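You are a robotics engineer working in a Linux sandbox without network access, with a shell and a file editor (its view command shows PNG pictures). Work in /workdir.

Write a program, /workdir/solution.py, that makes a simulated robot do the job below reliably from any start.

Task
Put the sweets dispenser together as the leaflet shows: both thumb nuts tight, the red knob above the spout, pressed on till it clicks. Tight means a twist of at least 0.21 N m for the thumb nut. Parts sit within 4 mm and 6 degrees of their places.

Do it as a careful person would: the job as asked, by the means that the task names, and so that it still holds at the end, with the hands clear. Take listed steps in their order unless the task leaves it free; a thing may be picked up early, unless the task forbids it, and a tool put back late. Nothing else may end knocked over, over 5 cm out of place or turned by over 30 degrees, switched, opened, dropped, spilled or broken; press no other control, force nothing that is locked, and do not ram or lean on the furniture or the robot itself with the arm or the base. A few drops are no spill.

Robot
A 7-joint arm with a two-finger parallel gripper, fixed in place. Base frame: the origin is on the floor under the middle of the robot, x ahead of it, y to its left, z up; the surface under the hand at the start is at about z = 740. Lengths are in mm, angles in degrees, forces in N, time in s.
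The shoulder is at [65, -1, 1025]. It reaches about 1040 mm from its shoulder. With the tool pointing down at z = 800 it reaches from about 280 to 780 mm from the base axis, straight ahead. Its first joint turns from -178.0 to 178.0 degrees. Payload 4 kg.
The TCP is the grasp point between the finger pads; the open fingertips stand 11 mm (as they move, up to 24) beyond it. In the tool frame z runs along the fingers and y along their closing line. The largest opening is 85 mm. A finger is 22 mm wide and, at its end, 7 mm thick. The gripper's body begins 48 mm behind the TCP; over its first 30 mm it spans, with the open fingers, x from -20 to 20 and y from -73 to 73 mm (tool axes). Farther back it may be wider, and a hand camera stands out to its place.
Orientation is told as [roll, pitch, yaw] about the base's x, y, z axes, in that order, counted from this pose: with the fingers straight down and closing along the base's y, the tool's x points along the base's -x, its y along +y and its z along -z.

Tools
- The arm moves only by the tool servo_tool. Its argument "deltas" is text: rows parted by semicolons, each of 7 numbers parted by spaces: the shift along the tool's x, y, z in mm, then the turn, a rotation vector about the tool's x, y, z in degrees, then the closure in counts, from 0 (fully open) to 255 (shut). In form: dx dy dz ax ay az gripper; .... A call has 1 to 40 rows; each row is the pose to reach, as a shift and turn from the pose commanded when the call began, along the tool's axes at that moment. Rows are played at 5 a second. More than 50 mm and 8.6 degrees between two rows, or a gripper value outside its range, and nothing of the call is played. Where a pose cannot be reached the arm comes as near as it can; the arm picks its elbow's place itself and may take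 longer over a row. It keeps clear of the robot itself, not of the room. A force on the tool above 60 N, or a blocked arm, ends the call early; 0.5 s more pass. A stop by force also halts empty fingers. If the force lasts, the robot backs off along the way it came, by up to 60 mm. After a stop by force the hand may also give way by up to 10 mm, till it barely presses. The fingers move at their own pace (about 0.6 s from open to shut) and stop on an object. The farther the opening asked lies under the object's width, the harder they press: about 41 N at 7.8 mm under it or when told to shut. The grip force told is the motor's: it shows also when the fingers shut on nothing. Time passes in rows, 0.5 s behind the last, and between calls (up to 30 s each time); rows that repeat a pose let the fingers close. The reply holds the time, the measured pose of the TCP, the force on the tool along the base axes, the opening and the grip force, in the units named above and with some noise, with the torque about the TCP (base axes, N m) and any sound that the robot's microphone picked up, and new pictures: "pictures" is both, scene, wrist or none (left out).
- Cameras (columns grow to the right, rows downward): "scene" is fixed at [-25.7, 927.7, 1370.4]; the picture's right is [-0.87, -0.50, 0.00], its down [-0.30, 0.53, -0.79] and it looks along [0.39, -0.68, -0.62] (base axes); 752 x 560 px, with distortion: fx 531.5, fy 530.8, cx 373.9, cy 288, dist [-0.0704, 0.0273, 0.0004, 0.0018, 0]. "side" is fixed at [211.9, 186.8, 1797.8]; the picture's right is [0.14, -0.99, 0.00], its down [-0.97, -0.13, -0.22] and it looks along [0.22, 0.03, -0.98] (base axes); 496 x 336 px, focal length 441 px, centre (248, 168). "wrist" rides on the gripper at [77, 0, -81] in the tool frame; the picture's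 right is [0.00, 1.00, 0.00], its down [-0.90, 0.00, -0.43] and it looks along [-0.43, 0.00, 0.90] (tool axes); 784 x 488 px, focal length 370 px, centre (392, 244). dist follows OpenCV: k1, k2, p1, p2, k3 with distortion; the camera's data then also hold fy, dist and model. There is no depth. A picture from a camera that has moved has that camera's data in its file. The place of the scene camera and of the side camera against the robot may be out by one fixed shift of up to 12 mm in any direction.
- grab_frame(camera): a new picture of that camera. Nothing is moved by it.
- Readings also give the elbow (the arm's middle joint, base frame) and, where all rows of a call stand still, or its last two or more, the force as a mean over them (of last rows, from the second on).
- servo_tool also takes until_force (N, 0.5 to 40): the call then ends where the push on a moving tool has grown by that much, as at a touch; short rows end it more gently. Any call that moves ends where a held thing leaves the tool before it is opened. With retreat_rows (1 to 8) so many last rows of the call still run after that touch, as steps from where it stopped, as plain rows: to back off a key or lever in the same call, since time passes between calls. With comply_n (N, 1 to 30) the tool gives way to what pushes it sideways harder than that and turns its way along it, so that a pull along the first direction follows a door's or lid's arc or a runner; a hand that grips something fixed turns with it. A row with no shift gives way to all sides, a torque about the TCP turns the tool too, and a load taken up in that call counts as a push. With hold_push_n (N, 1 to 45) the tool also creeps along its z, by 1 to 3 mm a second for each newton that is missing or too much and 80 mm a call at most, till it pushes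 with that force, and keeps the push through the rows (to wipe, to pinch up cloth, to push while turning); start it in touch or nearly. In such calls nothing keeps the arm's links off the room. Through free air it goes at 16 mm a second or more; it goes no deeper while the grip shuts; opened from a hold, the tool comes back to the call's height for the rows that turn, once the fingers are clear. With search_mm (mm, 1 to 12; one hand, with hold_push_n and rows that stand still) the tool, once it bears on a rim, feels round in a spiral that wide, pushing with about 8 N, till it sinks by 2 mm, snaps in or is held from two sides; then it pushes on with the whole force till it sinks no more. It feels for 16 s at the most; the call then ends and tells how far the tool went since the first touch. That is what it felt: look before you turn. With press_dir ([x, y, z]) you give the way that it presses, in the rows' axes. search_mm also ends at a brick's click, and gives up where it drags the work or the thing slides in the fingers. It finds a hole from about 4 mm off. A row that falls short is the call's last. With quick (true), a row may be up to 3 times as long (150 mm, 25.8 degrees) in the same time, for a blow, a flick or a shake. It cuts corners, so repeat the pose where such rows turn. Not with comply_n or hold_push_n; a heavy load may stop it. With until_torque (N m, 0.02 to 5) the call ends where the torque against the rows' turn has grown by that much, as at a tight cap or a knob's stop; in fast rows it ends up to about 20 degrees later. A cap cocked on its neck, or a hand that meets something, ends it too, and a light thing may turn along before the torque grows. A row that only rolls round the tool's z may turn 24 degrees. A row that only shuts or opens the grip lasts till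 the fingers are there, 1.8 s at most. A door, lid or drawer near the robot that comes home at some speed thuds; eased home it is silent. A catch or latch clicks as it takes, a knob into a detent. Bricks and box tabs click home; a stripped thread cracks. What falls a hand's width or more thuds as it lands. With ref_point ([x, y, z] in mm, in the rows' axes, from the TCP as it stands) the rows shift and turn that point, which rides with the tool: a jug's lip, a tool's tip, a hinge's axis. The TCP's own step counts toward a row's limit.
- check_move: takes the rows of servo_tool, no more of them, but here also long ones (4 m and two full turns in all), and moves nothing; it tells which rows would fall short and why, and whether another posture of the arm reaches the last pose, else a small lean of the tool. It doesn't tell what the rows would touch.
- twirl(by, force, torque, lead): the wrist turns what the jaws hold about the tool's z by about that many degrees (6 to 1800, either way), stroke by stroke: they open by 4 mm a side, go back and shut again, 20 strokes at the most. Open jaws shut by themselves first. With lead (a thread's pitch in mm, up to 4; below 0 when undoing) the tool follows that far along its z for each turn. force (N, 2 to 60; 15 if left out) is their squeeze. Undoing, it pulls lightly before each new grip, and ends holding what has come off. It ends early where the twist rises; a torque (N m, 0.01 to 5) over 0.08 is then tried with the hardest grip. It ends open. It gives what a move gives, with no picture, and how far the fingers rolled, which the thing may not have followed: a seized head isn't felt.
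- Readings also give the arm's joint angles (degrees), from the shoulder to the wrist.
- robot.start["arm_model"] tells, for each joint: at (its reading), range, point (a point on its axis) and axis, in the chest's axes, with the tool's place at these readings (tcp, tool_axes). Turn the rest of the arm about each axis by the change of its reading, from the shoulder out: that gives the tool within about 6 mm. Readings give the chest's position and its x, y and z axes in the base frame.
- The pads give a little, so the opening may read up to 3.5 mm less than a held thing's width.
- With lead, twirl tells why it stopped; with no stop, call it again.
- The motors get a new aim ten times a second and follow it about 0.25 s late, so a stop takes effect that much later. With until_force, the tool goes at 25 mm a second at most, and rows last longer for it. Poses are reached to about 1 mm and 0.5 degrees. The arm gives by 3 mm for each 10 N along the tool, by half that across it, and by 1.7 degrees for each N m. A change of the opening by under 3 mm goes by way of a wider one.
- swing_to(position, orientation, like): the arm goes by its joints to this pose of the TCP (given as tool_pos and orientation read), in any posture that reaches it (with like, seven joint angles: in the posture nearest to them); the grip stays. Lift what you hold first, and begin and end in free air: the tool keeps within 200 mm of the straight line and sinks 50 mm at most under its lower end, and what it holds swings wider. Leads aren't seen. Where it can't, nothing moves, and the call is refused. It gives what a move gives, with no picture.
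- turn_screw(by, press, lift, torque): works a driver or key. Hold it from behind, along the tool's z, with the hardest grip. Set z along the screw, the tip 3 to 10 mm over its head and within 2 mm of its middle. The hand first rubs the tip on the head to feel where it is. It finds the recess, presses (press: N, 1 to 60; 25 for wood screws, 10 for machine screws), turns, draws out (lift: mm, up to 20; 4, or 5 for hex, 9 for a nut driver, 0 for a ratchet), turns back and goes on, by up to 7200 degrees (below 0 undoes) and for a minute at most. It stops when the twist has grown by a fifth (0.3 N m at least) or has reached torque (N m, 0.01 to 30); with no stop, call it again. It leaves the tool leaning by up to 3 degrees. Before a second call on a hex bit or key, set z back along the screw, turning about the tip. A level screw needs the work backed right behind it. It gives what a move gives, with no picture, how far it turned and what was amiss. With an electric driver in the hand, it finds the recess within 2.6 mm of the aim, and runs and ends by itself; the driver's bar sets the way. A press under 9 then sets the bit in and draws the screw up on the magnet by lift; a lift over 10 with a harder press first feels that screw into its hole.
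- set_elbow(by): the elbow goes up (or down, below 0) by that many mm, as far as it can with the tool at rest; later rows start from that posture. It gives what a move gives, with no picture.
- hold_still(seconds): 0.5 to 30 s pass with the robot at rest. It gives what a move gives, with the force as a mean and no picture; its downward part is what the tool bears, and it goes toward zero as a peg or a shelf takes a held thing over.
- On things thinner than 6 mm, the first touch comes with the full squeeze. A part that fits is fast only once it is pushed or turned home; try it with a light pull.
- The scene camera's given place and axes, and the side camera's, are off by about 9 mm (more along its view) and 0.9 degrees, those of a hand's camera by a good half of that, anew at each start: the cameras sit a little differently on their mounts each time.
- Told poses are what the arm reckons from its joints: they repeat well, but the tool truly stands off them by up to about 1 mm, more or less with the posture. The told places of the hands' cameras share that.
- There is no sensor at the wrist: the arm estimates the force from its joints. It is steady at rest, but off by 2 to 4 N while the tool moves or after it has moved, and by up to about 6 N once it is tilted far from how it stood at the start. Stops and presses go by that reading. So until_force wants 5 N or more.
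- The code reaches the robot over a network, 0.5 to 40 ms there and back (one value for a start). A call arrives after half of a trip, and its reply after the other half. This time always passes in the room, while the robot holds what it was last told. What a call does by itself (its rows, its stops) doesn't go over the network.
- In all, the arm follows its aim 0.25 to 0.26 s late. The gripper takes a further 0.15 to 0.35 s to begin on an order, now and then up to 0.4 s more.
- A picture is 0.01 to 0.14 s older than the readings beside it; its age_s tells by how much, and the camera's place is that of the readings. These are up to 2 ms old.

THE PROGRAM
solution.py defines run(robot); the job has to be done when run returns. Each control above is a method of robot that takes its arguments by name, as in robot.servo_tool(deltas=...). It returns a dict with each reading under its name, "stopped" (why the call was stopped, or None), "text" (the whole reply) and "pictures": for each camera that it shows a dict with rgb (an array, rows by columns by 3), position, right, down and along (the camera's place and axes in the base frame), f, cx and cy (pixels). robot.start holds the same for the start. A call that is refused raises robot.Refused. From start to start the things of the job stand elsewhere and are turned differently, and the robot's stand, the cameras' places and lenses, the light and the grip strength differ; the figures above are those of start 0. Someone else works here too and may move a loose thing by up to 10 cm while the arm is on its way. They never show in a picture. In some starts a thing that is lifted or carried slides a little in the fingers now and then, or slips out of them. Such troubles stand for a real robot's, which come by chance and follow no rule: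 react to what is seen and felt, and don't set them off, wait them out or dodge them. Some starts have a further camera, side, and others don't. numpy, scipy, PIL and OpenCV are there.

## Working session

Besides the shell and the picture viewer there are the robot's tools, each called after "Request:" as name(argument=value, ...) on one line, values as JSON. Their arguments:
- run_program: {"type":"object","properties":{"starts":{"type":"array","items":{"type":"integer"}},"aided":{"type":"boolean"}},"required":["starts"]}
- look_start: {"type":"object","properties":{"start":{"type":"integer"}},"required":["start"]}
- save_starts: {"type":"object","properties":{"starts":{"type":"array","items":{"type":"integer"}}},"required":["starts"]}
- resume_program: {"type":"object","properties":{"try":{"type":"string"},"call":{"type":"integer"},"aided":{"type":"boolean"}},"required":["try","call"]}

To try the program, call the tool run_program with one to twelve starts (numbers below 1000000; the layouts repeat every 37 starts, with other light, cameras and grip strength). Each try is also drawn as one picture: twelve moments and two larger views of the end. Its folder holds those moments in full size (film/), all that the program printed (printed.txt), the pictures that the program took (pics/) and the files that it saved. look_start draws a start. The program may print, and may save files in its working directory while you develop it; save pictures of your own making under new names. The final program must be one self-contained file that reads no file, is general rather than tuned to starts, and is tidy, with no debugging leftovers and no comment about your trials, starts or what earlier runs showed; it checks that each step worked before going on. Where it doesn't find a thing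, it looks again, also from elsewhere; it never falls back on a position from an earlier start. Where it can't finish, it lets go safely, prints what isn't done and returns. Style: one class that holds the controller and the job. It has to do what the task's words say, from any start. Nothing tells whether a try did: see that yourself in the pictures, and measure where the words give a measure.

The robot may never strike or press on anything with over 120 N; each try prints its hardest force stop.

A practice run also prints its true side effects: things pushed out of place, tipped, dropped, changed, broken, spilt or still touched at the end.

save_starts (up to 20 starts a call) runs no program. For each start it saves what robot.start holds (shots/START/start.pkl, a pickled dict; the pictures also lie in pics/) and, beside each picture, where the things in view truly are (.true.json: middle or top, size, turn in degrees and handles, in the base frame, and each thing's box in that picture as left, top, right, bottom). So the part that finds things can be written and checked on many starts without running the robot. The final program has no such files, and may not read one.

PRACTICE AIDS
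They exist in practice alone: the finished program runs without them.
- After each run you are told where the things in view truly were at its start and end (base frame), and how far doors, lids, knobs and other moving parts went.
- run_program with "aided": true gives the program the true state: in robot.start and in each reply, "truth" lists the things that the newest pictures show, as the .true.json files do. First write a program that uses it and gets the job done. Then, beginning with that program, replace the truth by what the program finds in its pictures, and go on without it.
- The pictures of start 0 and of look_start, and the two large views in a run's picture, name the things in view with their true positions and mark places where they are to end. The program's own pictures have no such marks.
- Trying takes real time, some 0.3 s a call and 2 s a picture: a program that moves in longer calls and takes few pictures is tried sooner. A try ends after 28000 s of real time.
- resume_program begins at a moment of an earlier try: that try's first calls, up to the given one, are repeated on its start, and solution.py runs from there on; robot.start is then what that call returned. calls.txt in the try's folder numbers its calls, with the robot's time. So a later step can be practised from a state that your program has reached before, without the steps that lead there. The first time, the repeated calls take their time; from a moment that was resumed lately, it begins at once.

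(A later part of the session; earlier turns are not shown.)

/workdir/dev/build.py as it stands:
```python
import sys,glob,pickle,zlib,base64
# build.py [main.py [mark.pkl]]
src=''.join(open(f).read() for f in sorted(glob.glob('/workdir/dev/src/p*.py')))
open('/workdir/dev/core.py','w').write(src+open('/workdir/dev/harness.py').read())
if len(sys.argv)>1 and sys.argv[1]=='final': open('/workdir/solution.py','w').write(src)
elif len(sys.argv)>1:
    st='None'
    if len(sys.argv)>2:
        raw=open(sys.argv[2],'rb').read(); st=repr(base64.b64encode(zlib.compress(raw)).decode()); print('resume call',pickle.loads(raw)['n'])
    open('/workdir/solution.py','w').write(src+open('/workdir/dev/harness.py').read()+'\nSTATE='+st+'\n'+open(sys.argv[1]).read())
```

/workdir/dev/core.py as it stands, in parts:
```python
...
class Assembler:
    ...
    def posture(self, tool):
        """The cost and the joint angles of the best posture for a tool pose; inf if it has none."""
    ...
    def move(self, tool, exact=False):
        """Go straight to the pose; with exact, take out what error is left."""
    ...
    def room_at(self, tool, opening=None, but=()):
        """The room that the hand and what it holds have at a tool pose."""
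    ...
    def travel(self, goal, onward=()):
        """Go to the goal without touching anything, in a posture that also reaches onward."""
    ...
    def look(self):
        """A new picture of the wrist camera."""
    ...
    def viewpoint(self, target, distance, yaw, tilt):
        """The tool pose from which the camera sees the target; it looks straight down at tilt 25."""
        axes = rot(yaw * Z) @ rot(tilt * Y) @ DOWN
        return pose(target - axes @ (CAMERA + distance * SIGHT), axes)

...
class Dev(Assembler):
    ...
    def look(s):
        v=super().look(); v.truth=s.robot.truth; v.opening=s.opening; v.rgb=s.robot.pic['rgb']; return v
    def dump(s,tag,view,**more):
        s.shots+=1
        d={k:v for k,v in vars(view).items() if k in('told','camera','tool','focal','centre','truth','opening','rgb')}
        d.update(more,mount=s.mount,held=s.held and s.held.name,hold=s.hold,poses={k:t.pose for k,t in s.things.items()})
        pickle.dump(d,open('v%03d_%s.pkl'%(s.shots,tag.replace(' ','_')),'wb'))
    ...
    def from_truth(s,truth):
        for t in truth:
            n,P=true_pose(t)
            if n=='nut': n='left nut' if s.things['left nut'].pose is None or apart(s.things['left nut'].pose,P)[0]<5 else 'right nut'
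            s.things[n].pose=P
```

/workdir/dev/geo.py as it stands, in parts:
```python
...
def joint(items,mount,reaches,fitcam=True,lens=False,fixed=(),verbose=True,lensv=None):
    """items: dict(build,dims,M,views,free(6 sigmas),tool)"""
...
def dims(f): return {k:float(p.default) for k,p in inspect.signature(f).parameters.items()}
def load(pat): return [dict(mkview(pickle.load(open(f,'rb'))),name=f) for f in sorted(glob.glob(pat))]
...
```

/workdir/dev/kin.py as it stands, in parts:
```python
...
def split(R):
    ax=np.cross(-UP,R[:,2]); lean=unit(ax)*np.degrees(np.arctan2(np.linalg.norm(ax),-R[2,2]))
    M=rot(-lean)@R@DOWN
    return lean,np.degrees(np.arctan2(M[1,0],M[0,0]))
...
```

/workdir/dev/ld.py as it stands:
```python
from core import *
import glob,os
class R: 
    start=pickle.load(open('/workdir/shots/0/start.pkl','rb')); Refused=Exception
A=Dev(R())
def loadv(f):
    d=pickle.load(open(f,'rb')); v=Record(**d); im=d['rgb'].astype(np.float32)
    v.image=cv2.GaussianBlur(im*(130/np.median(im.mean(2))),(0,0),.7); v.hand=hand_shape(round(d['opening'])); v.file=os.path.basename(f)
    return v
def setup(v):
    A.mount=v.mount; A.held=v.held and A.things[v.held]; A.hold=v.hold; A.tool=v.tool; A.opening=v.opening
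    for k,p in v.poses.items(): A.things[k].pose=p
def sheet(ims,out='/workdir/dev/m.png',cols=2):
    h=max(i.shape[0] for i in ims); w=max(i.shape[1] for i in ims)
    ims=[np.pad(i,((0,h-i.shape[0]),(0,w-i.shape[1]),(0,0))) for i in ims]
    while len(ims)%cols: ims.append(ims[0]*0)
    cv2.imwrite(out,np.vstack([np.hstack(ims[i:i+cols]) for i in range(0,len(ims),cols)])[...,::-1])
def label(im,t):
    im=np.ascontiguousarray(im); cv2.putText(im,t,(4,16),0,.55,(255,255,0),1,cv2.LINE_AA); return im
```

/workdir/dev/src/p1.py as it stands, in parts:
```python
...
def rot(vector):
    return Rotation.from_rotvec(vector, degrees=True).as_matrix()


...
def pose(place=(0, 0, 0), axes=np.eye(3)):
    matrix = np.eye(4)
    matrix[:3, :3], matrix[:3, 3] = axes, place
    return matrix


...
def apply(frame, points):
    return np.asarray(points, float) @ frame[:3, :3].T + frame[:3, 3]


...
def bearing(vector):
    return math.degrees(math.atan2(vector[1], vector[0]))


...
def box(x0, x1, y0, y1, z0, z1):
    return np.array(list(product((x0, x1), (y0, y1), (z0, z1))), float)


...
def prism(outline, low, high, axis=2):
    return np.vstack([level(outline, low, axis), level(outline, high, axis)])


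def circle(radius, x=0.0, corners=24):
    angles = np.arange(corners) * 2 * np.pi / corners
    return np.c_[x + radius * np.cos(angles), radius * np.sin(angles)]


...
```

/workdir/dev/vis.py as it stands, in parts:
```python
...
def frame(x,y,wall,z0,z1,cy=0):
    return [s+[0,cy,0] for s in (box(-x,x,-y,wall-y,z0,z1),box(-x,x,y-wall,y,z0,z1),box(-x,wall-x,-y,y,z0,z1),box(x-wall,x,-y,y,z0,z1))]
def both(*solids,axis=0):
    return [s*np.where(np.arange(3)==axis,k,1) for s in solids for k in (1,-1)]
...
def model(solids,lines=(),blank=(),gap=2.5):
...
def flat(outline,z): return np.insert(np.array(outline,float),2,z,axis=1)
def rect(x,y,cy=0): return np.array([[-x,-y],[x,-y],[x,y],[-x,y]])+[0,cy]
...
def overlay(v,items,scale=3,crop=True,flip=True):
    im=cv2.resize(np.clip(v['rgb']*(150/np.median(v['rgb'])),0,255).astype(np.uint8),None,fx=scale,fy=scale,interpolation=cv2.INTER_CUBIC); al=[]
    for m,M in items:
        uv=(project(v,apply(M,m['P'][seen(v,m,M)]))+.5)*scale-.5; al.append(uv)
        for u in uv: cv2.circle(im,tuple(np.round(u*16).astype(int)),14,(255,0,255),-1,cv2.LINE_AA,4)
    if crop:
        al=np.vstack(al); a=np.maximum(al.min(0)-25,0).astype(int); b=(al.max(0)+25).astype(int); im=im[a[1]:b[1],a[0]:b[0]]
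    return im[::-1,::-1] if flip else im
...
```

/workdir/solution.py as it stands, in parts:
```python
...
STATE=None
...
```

View /workdir/dev/m.png

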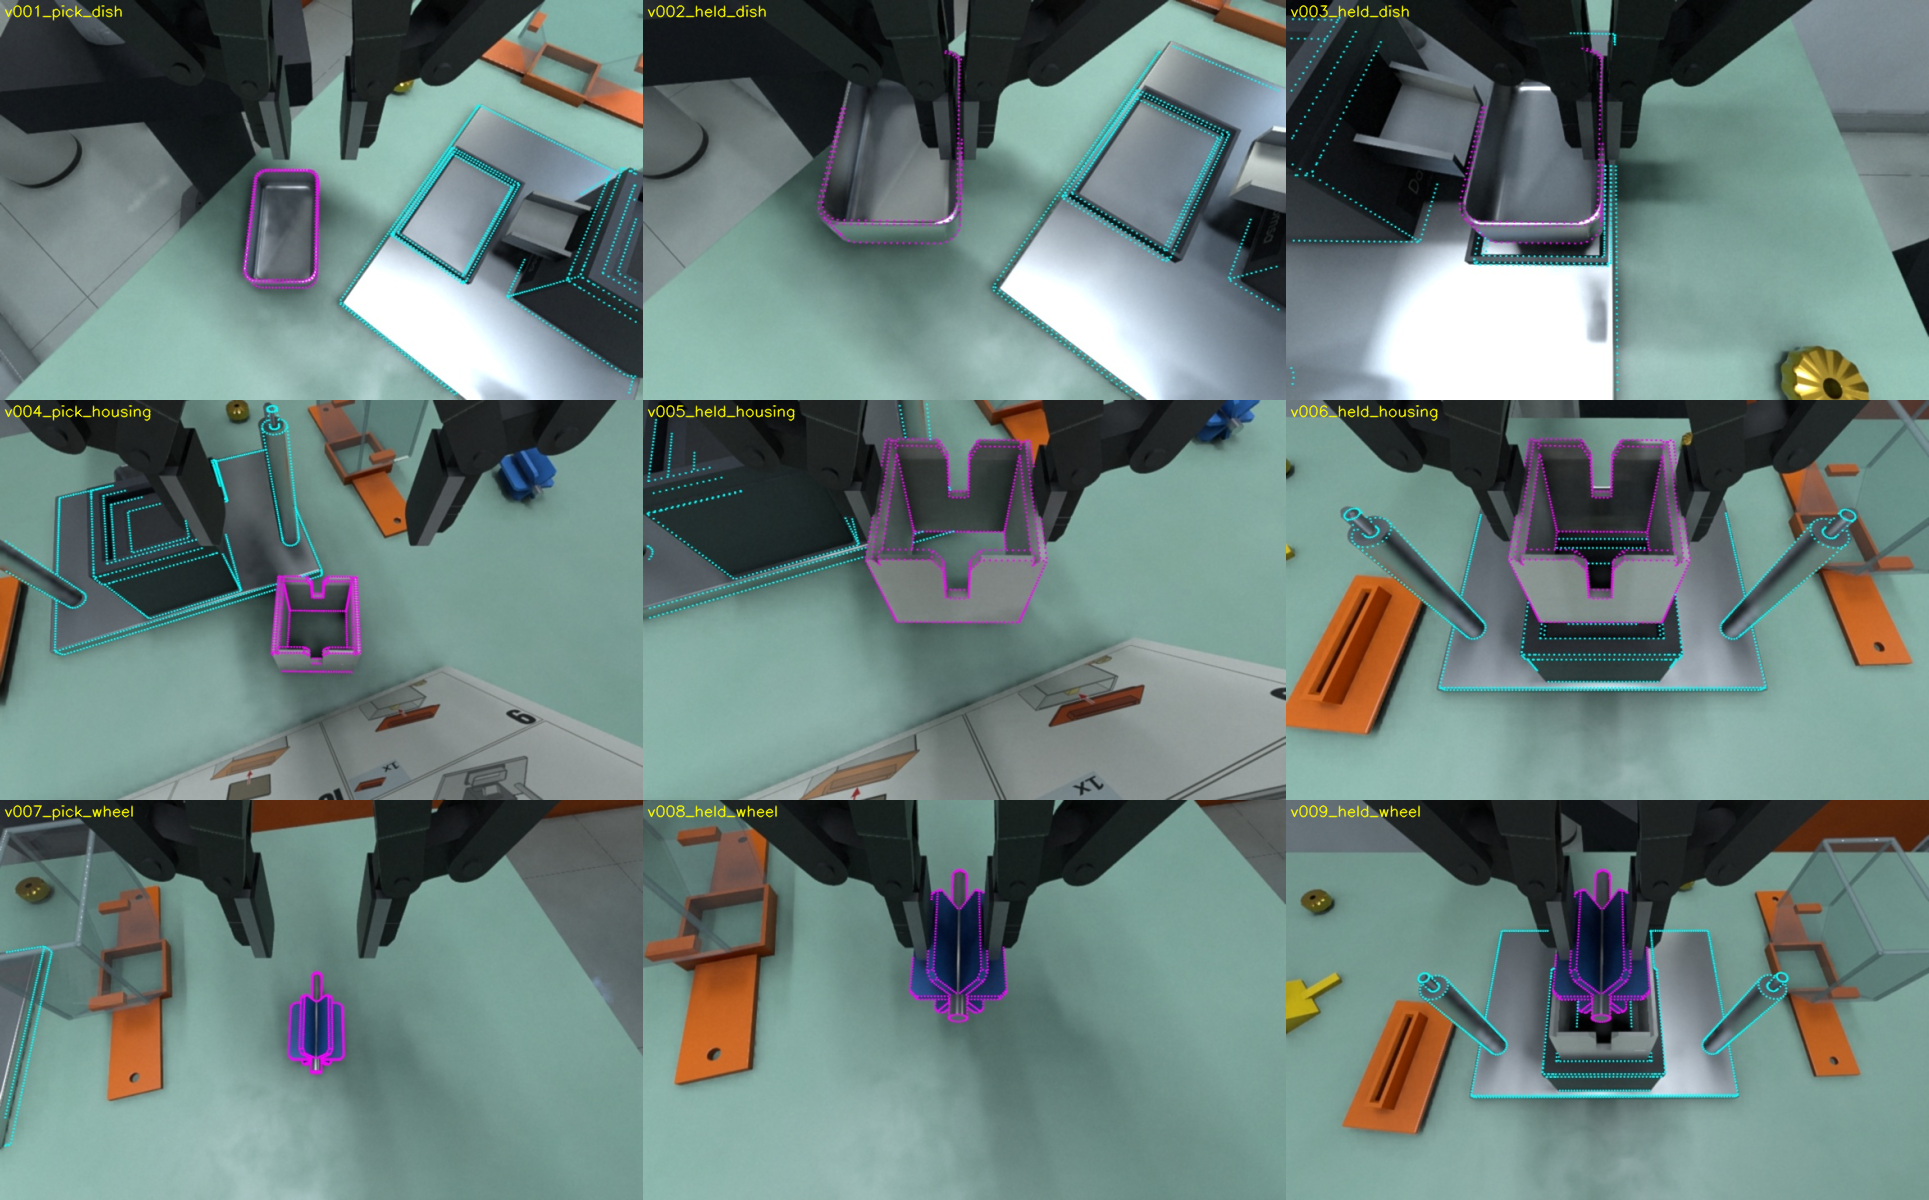

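View /workdir/runs/012_start0/film.png

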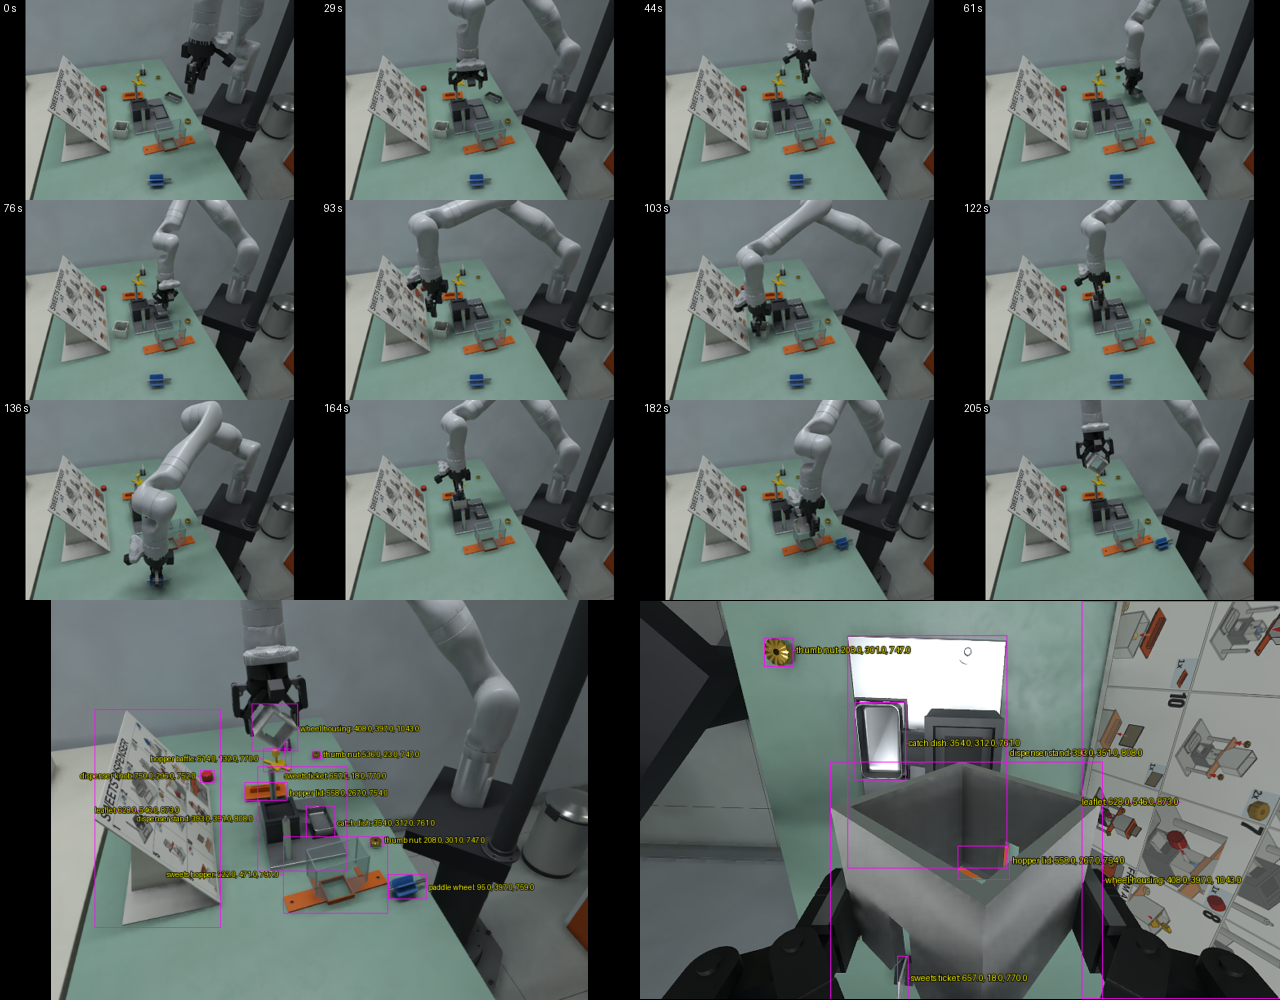

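```bash
cd /workdir; cat > dev/m2.py <<'EOF'
def run(robot):
    a=Dev(robot,STATE)
    a.from_truth(robot.start['truth'])
    st=a.things['stand']; a.things['leaflet'].pose=pose([628,546,740],rot(-44*Z))
    def views(tag,target,combos,dists):
        for spin,tilt in combos:
            for d in dists:
                t=a.viewpoint(target,d,bearing(target)+180+spin,tilt)
                if a.posture(t)[0]<90 and a.room_at(t)>15:
                    a.travel(t); a.move(t); a.dump('%s_%d_%d_%d'%(tag,spin,tilt,d),a.look())
    views('stand',apply(st.pose,[0,-35,50]),((-130,0),(-90,20),(-90,-20),(-45,-5),(0,25),(0,-15),(45,10),(90,-25),(90,20),(130,10)),(215,320,470))
    views('frame',apply(st.pose,[0,-99,12]),((-90,-20),(-90,10),(90,-20),(90,10),(0,10),(135,-20),(-135,-20)),(170,))
    a.travel(a.viewpoint(a.things['hopper'].pose[:3,3],450,bearing(a.things['hopper'].pose[:3,3])+180,25)); a.from_truth([t for t in a.look().truth if t['name']=='sweets hopper'])
    views('hopper',apply(a.things['hopper'].pose,[0,0,40]),((-120,10),(-60,-20),(0,25),(0,-10),(60,-20),(120,10)),(230,450))
EOF
python3 dev/build.py dev/m2.py; cd dev; OMP_NUM_THREADS=1 python3 - <<'EOF'
from ld import *
v=loadv(glob.glob('/workdir/runs/012_start0/v007*.pkl')[0]); setup(v)
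h=v.hand
def big(v,x0,x1,y0,y1,k,g=1.0):
    im=np.clip(255*(v.rgb/255.)**g,0,255).astype(np.uint8)[y0:y1,x0:x1]
    return cv2.resize(im,None,fx=k,fy=k,interpolation=cv2.INTER_CUBIC)[::-1,::-1]
v1=loadv(glob.glob('/workdir/runs/012_start0/v002*.pkl')[0])
sheet([big(v,250,530,270,488,3.4,.5),big(v1,50,330,150,400,3.2,.6)])
EOF
```

```text
(no output)
```

Request:
run_program(starts=[0], aided=true)

```text
start 0: the program ran to its end; ended at 141 s after 152 calls; force stops 0; side effects: none; picture: runs/013_start0/film.png
truly, at the start (base frame, mm): catch dish middle [351.0, 174.0, 751.0], turned -8.0 degrees; wheel housing middle [431.0, 518.0, 766.0], turned -65.0 degrees; paddle wheel middle [170.0, 634.0, 759.0], turned -57.0 degrees; sweets hopper middle [219.0, 467.0, 797.0], turned -133.0 degrees; hopper baffle middle [614.0, 132.0, 770.0], turned -2.0 degrees; hopper lid middle [558.0, 267.0, 754.0], turned -140.0 degrees; sweets ticket middle [657.0, 18.0, 770.0], turned -52.0 degrees; thumb nut middle [208.0, 301.0, 747.0], turned 92.0 degrees; thumb nut middle [536.0, 23.0, 747.0], turned 78.0 degrees; dispenser knob middle [750.0, 296.0, 752.0], turned -120.0 degrees; dispenser stand middle [393.0, 351.0, 808.0], turned -45.0 degrees
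truly, at the end (base frame, mm): catch dish middle [351.0, 174.0, 751.0], turned -8.0 degrees; wheel housing middle [431.0, 518.0, 766.0], turned -65.0 degrees; paddle wheel middle [170.0, 634.0, 759.0], turned -57.0 degrees; sweets hopper middle [219.0, 467.0, 797.0], turned -133.0 degrees; hopper baffle middle [614.0, 132.0, 770.0], turned -2.0 degrees; hopper lid middle [558.0, 267.0, 754.0], turned -140.0 degrees; sweets ticket middle [657.0, 18.0, 770.0], turned -52.0 degrees; thumb nut middle [208.0, 301.0, 747.0], turned 92.0 degrees; thumb nut middle [536.0, 23.0, 747.0], turned 78.0 degrees; dispenser knob middle [750.0, 296.0, 752.0], turned -120.0 degrees; dispenser stand middle [393.0, 351.0, 808.0], turned -45.0 degrees
   [1 check: row 24, 25, 26, 27, 28, 29, 30, 31, 32, 33 (row 24: joint 6, 7 at its end (1 is at the shoulder); short by 3.0 mm and 64.0 degrees; another posture of the arm r]
   [3 swing]
```

View /workdir/dev/m.png

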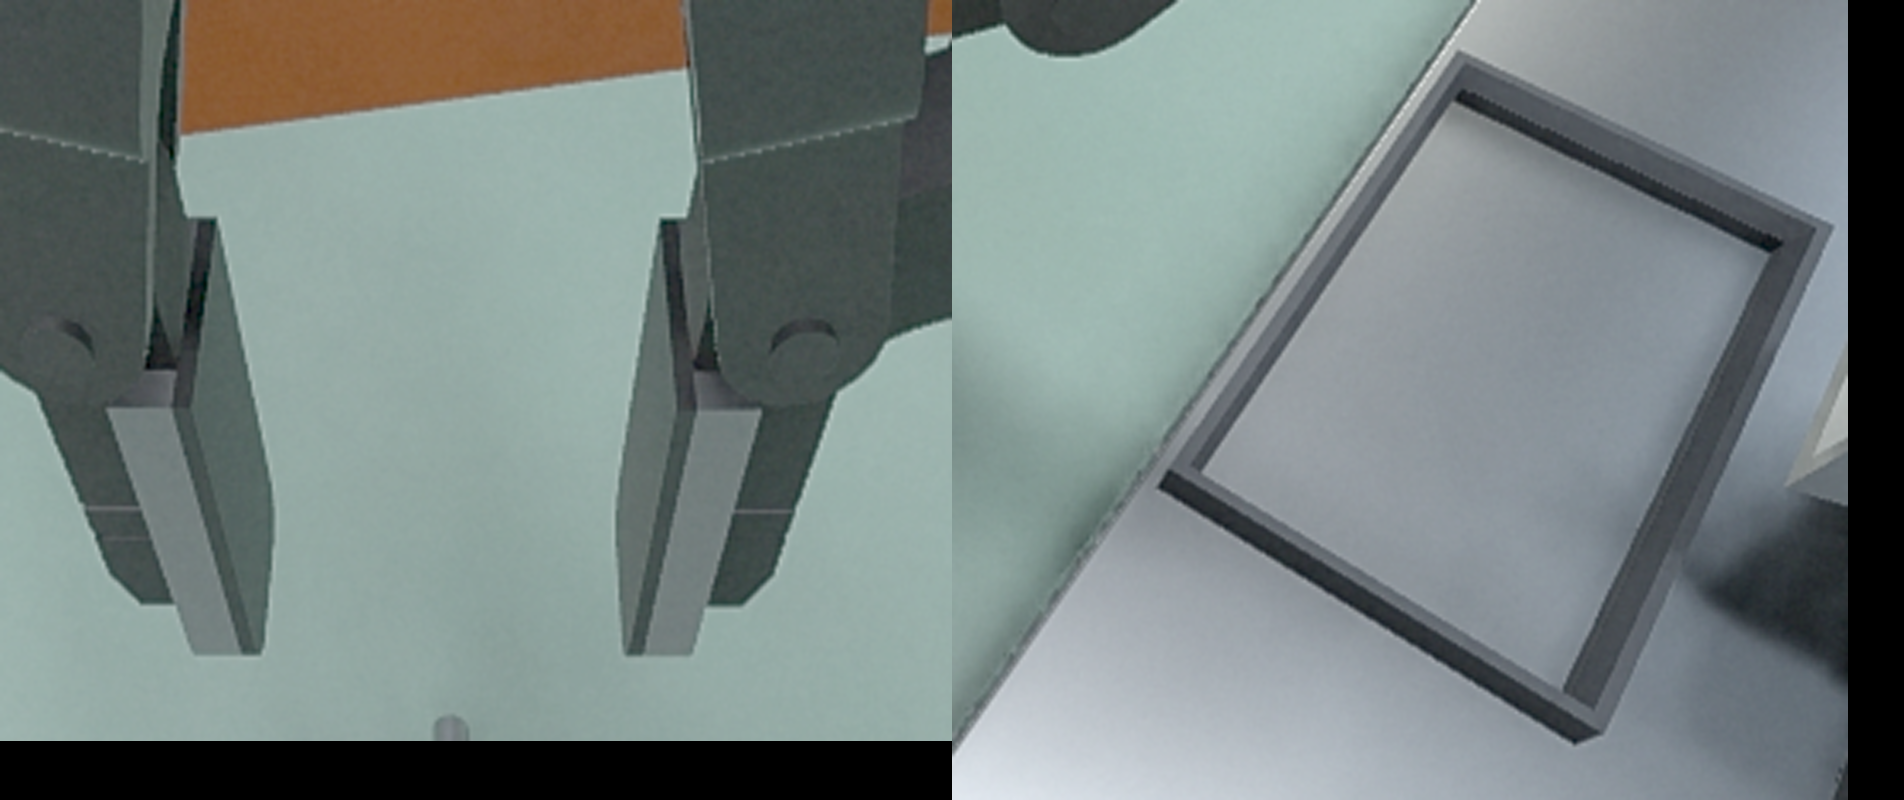

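```bash
cd /workdir/dev; cat > g6.py <<'EOF'
from geo import *
import geo
def load2(pat):
    out=[]
    for f in sorted(glob.glob(pat)):
        d=pickle.load(open(f,'rb')); im=d['rgb'].astype(np.float32); im*=130/np.median(im.mean(2))
        out.append(dict(told=d['told'],cam=d['told'],f=d['focal'].copy(),c=d['centre'].copy(),rgb=d['rgb'],im=cv2.GaussianBlur(im,(0,0),.7),tool=d['tool'],name=f))
    return out
def stand2(px=114.5,y0=-132,y1=44,pz=10,b=40,bz=78.7,pk=31.7,pkz=70,fx=50,fy=30.5,fc=-99,fw=3,fz=18,sx=97.6,pr=8,pt=124,sr=3,st=135.3,dk=20):
    return model([box(-px,px,y0,y1,0,pz),box(-b,b,-b,b,pz,pkz),*frame(b,b,b-pk,pkz,bz),*frame(fx,fy,fw,pz,fz,fc),*both(prism(circle(pr,sx),pz,pt),prism(circle(sr,sx),pt,st))],blank=[box(-22,22,-70,-38,35,62)],lines=[flat(rect(dk,dk),pkz)])
if __name__=='__main__':
    r='/workdir/runs/013_start0/'
    vs=load2(r+'v*_stand*.pkl')+load2(r+'v*_frame*.pkl'); hv=load2(r+'v*_hopper*.pkl'); print(len(vs),len(hv))
    it=dict(build=stand2,dims=dims(stand2),M=pose([423,381.5,740],Rz(-45)),views=vs,free=[1,1,1,0,0,1])
    T=[t for t in pickle.load(open(hv[0]['name'],'rb'))['truth'] if t['name']=='sweets hopper'][0]; print(T)
    hd=dict(c=29,cw=3,ch=11,wx=110,wy=20,w0=0,w1=4,hx=97.6,hr=3.8,tx=55,ty=29,tz=114.6,tw=2.3,l0=43.3,l1=52.5,ly=12,lz0=39.7,lz1=44.4)
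    ih=dict(build=hopper,dims=hd,M=pose([*T['centre'][:2],740],Rz(T['yaw'])),views=hv,free=[1,1,1,0,0,1])
    mount=pose([-3,-3,-11],rot([-.7,.09,-.2]))
    mount=joint([it,ih],mount,[6,4,3,3,2,2,2,1.5,1.5],fixed=('w0',))
    pickle.dump((mount,it['M'],it['dims'],ih['M'],ih['dims']),open('g6.pkl','wb'))
    sheet([overlay(v,[(it['m'],it['M'])],2.2) for v in (vs[0],vs[6],vs[-1],vs[-5])],'m.png')
    mount=joint([it,ih],mount,[2,1.5,1.5],fixed=('w0',),lens=True)
EOF
time OMP_NUM_THREADS=1 python3 g6.py
```

```text
27 9
{'name': 'sweets hopper', 'centre': [219.0, 467.0, 797.0], 'size': [220.0, 58.0, 115.0], 'yaw': -133.0, 'tilt': 0, 'foot_top_z': [740.0, 855.0]}
mount [-3.08 -3.1  -8.54] [-0.73  0.09 -0.3 ] lens [-0. -0.  0.]
stand2 [422.2 380.7 738.5] [  0.    0.  -44.9] {'px': 112.9, 'y0': -130.3, 'y1': 42.9, 'pz': 12.0, 'b': 39.8, 'bz': 80.3, 'pk': 31.5, 'pkz': 71.4, 'fx': 49.7, 'fy': 30.4, 'fc': -97.8, 'fw': 3.8, 'fz': 17.2, 'sx': 96.8, 'pr': 7.9, 'pt': 124.9, 'sr': 2.9, 'st': 135.4, 'dk': 19.9} res [0.27 0.19 0.49 0.44 0.27 0.22 0.51 0.6  0.55 0.47 0.32 0.5  0.39 0.29
 0.41 0.27 0.2  0.3  0.49 0.34 0.49 0.29 0.29 0.32 0.21 0.26 0.55]
hopper [218.  465.6 740.1] [  -0.    -0.  -133.1] {'c': 28.9, 'cw': 3.1, 'ch': 11.9, 'wx': 109.5, 'wy': 19.7, 'w0': 0.0, 'w1': 4.7, 'hx': 96.7, 'hr': 3.8, 'tx': 54.6, 'ty': 28.6, 'tz': 113.6, 'tw': 2.4, 'l0': 42.8, 'l1': 51.8, 'ly': 11.9, 'lz0': 40.0, 'lz1': 44.8} res [0.18 0.28 0.42 0.31 0.29 0.29 0.33 0.38 0.26]
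mount [-3.06 -3.07 -8.22] [-0.64  0.03 -0.29] lens [-2.19 -0.36 -0.59]
stand2 [422.3 380.8 738.5] [  0.    0.  -44.9] {'px': 113.5, 'y0': -130.9, 'y1': 43.2, 'pz': 11.9, 'b': 39.9, 'bz': 80.4, 'pk': 31.6, 'pkz': 71.5, 'fx': 50.0, 'fy': 30.5, 'fc': -98.3, 'fw': 3.9, 'fz': 16.8, 'sx': 97.2, 'pr': 7.9, 'pt': 125.1, 'sr': 2.9, 'st': 135.5, 'dk': 20.0} res [0.28 0.19 0.47 0.45 0.28 0.23 0.47 0.58 0.54 0.48 0.33 0.51 0.4  0.29
 0.41 0.29 0.19 0.28 0.44 0.37 0.49 0.29 0.29 0.32 0.21 0.25 0.37]
hopper [217.9 465.6 739.9] [  -0.    -0.  -133.1] {'c': 29.0, 'cw': 3.1, 'ch': 12.0, 'wx': 110.0, 'wy': 19.8, 'w0': 0.0, 'w1': 4.8, 'hx': 97.2, 'hr': 3.8, 'tx': 54.8, 'ty': 28.7, 'tz': 114.0, 'tw': 2.5, 'l0': 43.0, 'l1': 52.0, 'ly': 12.0, 'lz0': 40.2, 'lz1': 45.1} res [0.18 0.29 0.41 0.31 0.29 0.29 0.34 0.39 0.25]
real	0m36.907s
user	0m36.332s
sys	0m0.499s
```

View /workdir/dev/m.png

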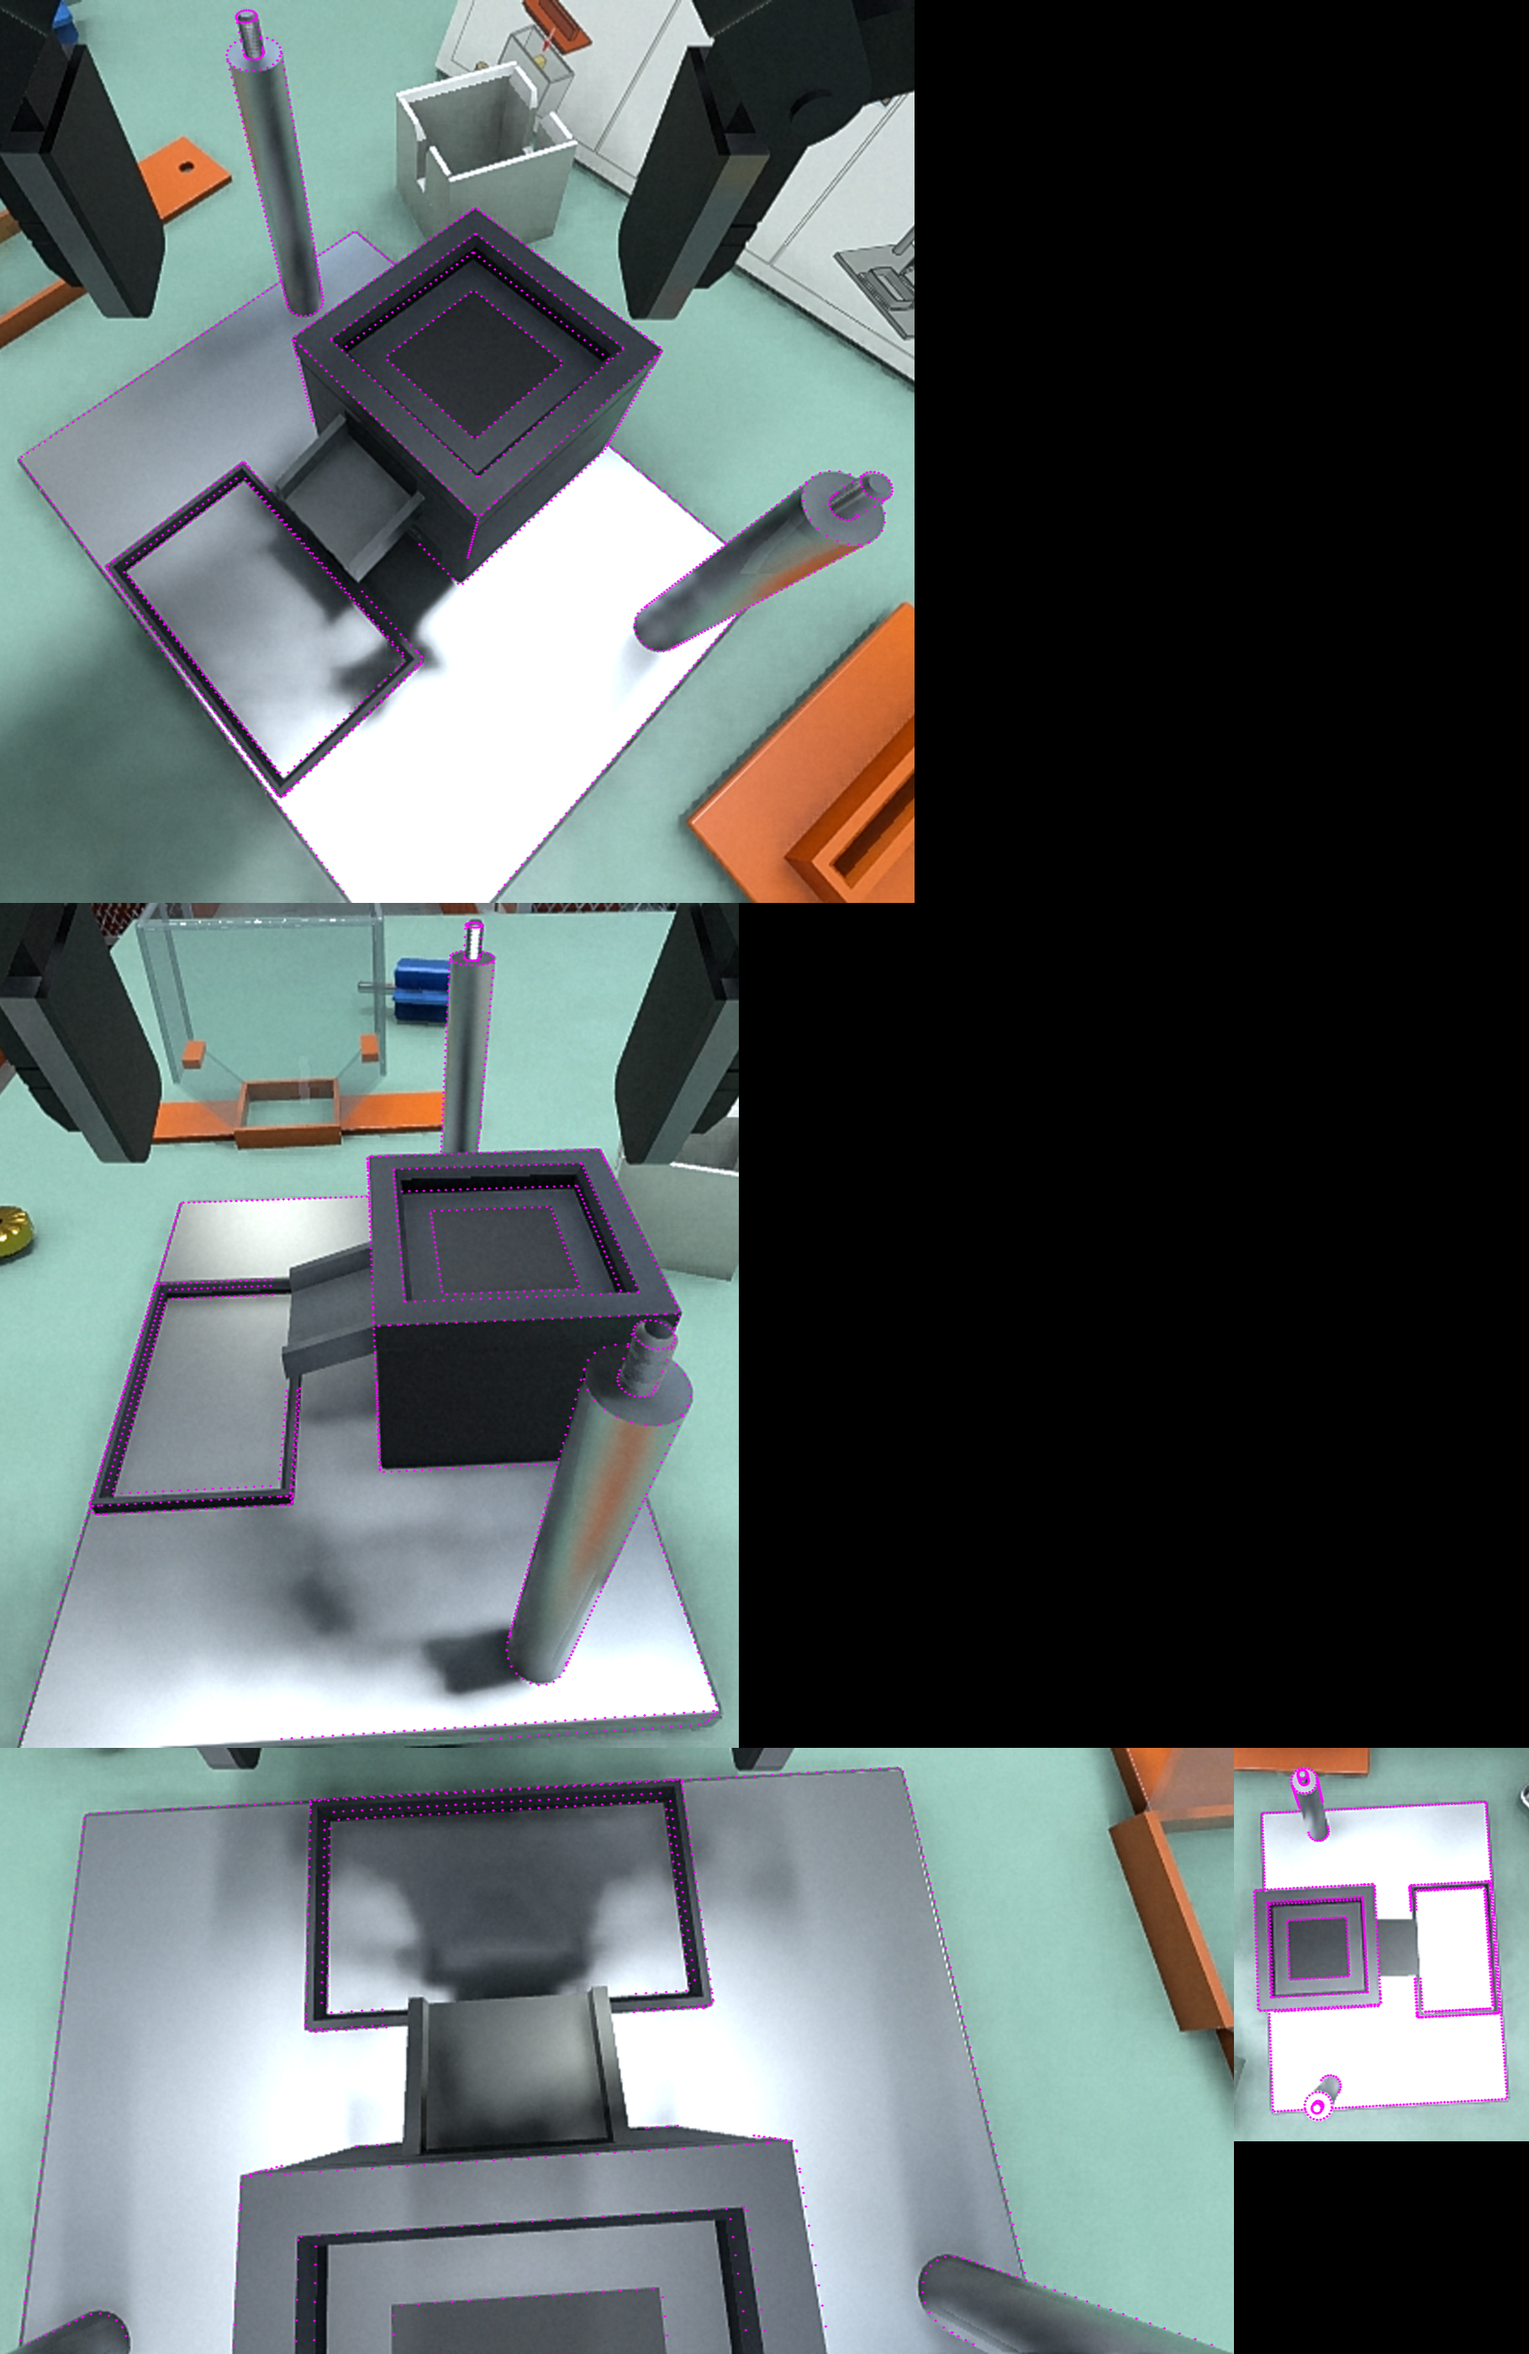

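```bash
cd /workdir/dev; cat > g7.py <<'EOF'
from g6 import *
SD2=dict(px=113.2,y0=-130.6,y1=43,pz=10.2,b=39.9,bz=78.9,pk=31.5,pkz=70,fx=49.9,fy=30.4,fc=-98,fw=3.3,fz=15.7,sx=97,pr=7.9,pt=123.4,sr=2.9,st=134,dk=20)
run='/workdir/runs/008_start17/'
T=pickle.load(open(run+'truth.pkl','rb'))
t=[t for t in T if t['name']=='dispenser stand'][0]
M=pose([*t['centre'][:2],740],Rz(t['yaw']))@pose([0,44,0])
it=dict(build=stand2,dims=SD2,M=M,views=load(run+'stand11_*.pkl'),free=[1,1,1,0,0,1])
mount=joint([it],pose([-5.55,1.35,0],rot([.13,.05,.0])),[6,4,3,3,2,2,2],fixed=tuple(SD2)); print(M[:3,3])
init=dict(dish=dict(x=45,y=25.5,r=9.4,h=21.5,z0=1.5,w=1.4),housing=dict(a=29,i=25,h=53,s=4.6,sz=25.6,c=3.4,cz=6.5,f=2,fz=3.2),wheel=dict(r=21,t=1.5,l=23.5,c=3,sr=4,a=-52.3,b=33),
 hopper=dict(c=29,cw=3,ch=12,wx=110,wy=20,w0=0,w1=4.7,hx=97,hr=3.8,tx=55,ty=29,tz=114,tw=2.4,l0=43,l1=52,ly=12,lz0=40,lz1=45),baffle=dict(x=20,y=24.5,e=2,p=15.7,ax=50.5,ay=5,a0=0,a1=5.4,sr=3.9,hx=6.6,hy=11.7,h0=39,h1=59.6),
 lid=dict(x=57,y=31,z0=9,z1=12,rx=41.2,ry=7.2,w=3.6,h=28),nut=dict(r=13.4,z0=3,z1=14,h=15,hr=3.1,br=10),knob=dict(r=16.5,z0=.5,h=24),ticket=dict(x=35,t=1.5,h=50))
for k,t in enumerate([t for t in T if t['name'] not in('ticket rest','leaflet')],1):
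    n=t['name'].split()[-1]
    vs=load(run+f'{n}{k}_*.pkl')
    if n not in init or not vs: continue
    f=globals()[n]; M=pose([*t['centre'][:2],740],Rz(t['yaw'])); free=[1,1,0,0,0,n not in('nut','knob')]
    if n=='wheel': M=M@pose([0,9.8,18.7]); free=[1,1,1,0,0,1]
    if n=='ticket': M=M@pose([0,2,5],rot([5,0,0])); free=[1,1,0,1,1,1]
    it=dict(build=f,dims={**dims(f),**init[n]},M=M,views=vs,free=free)
    joint([it],mount,[6,5,4,3,3,3,2,2,2],fitcam=False,fixed=('w0','a0'))
    print('   truth',t['centre'],t['yaw'])
EOF
OMP_NUM_THREADS=1 python3 g7.py | grep -v '^mount.*lens \[-*0\. -*0\. -*0\.\]xx' | awk '!/^mount/||!s++' | sed 's/res \[.*//' 
```

```text
mount [-5.1   1.03  0.55] [ 0.09 -0.03  0.11] lens [-0. -0.  0.]
stand2 [519.9 -81.2 739.6] [  0.   -0.  -90.1] {'px': 113.2, 'y0': -130.6, 'y1': 43.0, 'pz': 10.2, 'b': 39.9, 'bz': 78.9, 'pk': 31.5, 'pkz': 70.0, 'fx': 49.9, 'fy': 30.4, 'fc': -98.0, 'fw': 3.3, 'fz': 15.7, 'sx': 97.0, 'pr': 7.9, 'pt': 123.4, 'sr': 2.9, 'st': 134.0, 'dk': 20.0} 
[520. -80. 740.]
dish [ 522.7 -335.7  740. ] [ -0.    0.  -46.2] {'x': 44.5, 'y': 25.1, 'r': 9.1, 'h': 20.9, 'z0': 2.7, 'w': 1.1} 
   truth [523.0, -335.0, 751.0] -46.0
housing [ 364.4 -247.4  740. ] [-0.   0.  80.8] {'a': 29.0, 'i': 24.9, 'h': 52.8, 's': 4.5, 'sz': 25.4, 'c': 3.3, 'cz': 6.3, 'f': 2.0, 'fz': 3.2} 
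   truth [365.0, -247.0, 766.0] 81.0
wheel [453.2 174.  758.5] [ -0.    0.  -41.5] {'r': 21.0, 't': 1.6, 'l': 23.4, 'c': 3.0, 'sr': 3.9, 'a': -52.2, 'b': 33.0} 
   truth [447.0, 168.0, 759.0] -41.0
hopper [601.1 258.5 740. ] [ -0.   -0.  -90.7] {'c': 29.0, 'cw': 3.1, 'ch': 11.7, 'wx': 109.7, 'wy': 19.9, 'w0': 0.0, 'w1': 4.5, 'hx': 96.9, 'hr': 3.7, 'tx': 54.6, 'ty': 28.5, 'tz': 113.4, 'tw': 2.2, 'l0': 42.9, 'l1': 52.0, 'ly': 12.0, 'lz0': 39.8, 'lz1': 44.5} 
   truth [601.0, 259.0, 797.0] -91.0
baffle [ 470.8 -547.4  740. ] [-0.  -0.  -4.1] {'x': 20.1, 'y': 24.4, 'e': 2.6, 'p': 15.8, 'ax': 50.5, 'ay': 5.0, 'a0': 0.0, 'a1': 5.8, 'sr': 3.7, 'hx': 6.6, 'hy': 11.5, 'h0': 38.4, 'h1': 59.5} 
   truth [471.0, -547.0, 770.0] -4.0
lid [619.1 -62.5 740. ] [  0.   -0.  -95.4] {'x': 56.5, 'y': 30.4, 'z0': 11.5, 'z1': 11.5, 'rx': 41.0, 'ry': 7.2, 'w': 3.5, 'h': 27.7} 
   truth [619.0, -61.0, 754.0] -95.0
ticket [ 534.7 -441.6  745. ] [  4.3  -4.  -85.8] {'x': 35.0, 't': 1.6, 'h': 49.8} 
   truth [533.0, -441.0, 770.0] -86.0
nut [674.7  76.  740. ] [ -0.  -0. -35.] {'r': 12.8, 'z0': 3.3, 'z1': 15.0, 'rt': 12.0, 'h': 14.7, 'hr': 3.1, 'br': 10.0} 
   truth [675.0, 77.0, 747.0] -35.0
knob [ 319.8 -444.3  740. ] [  -0.    0. -117.] {'r': 16.3, 'z0': 0.2, 'h': 23.2} 
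   truth [320.0, -444.0, 752.0] -117.0
```

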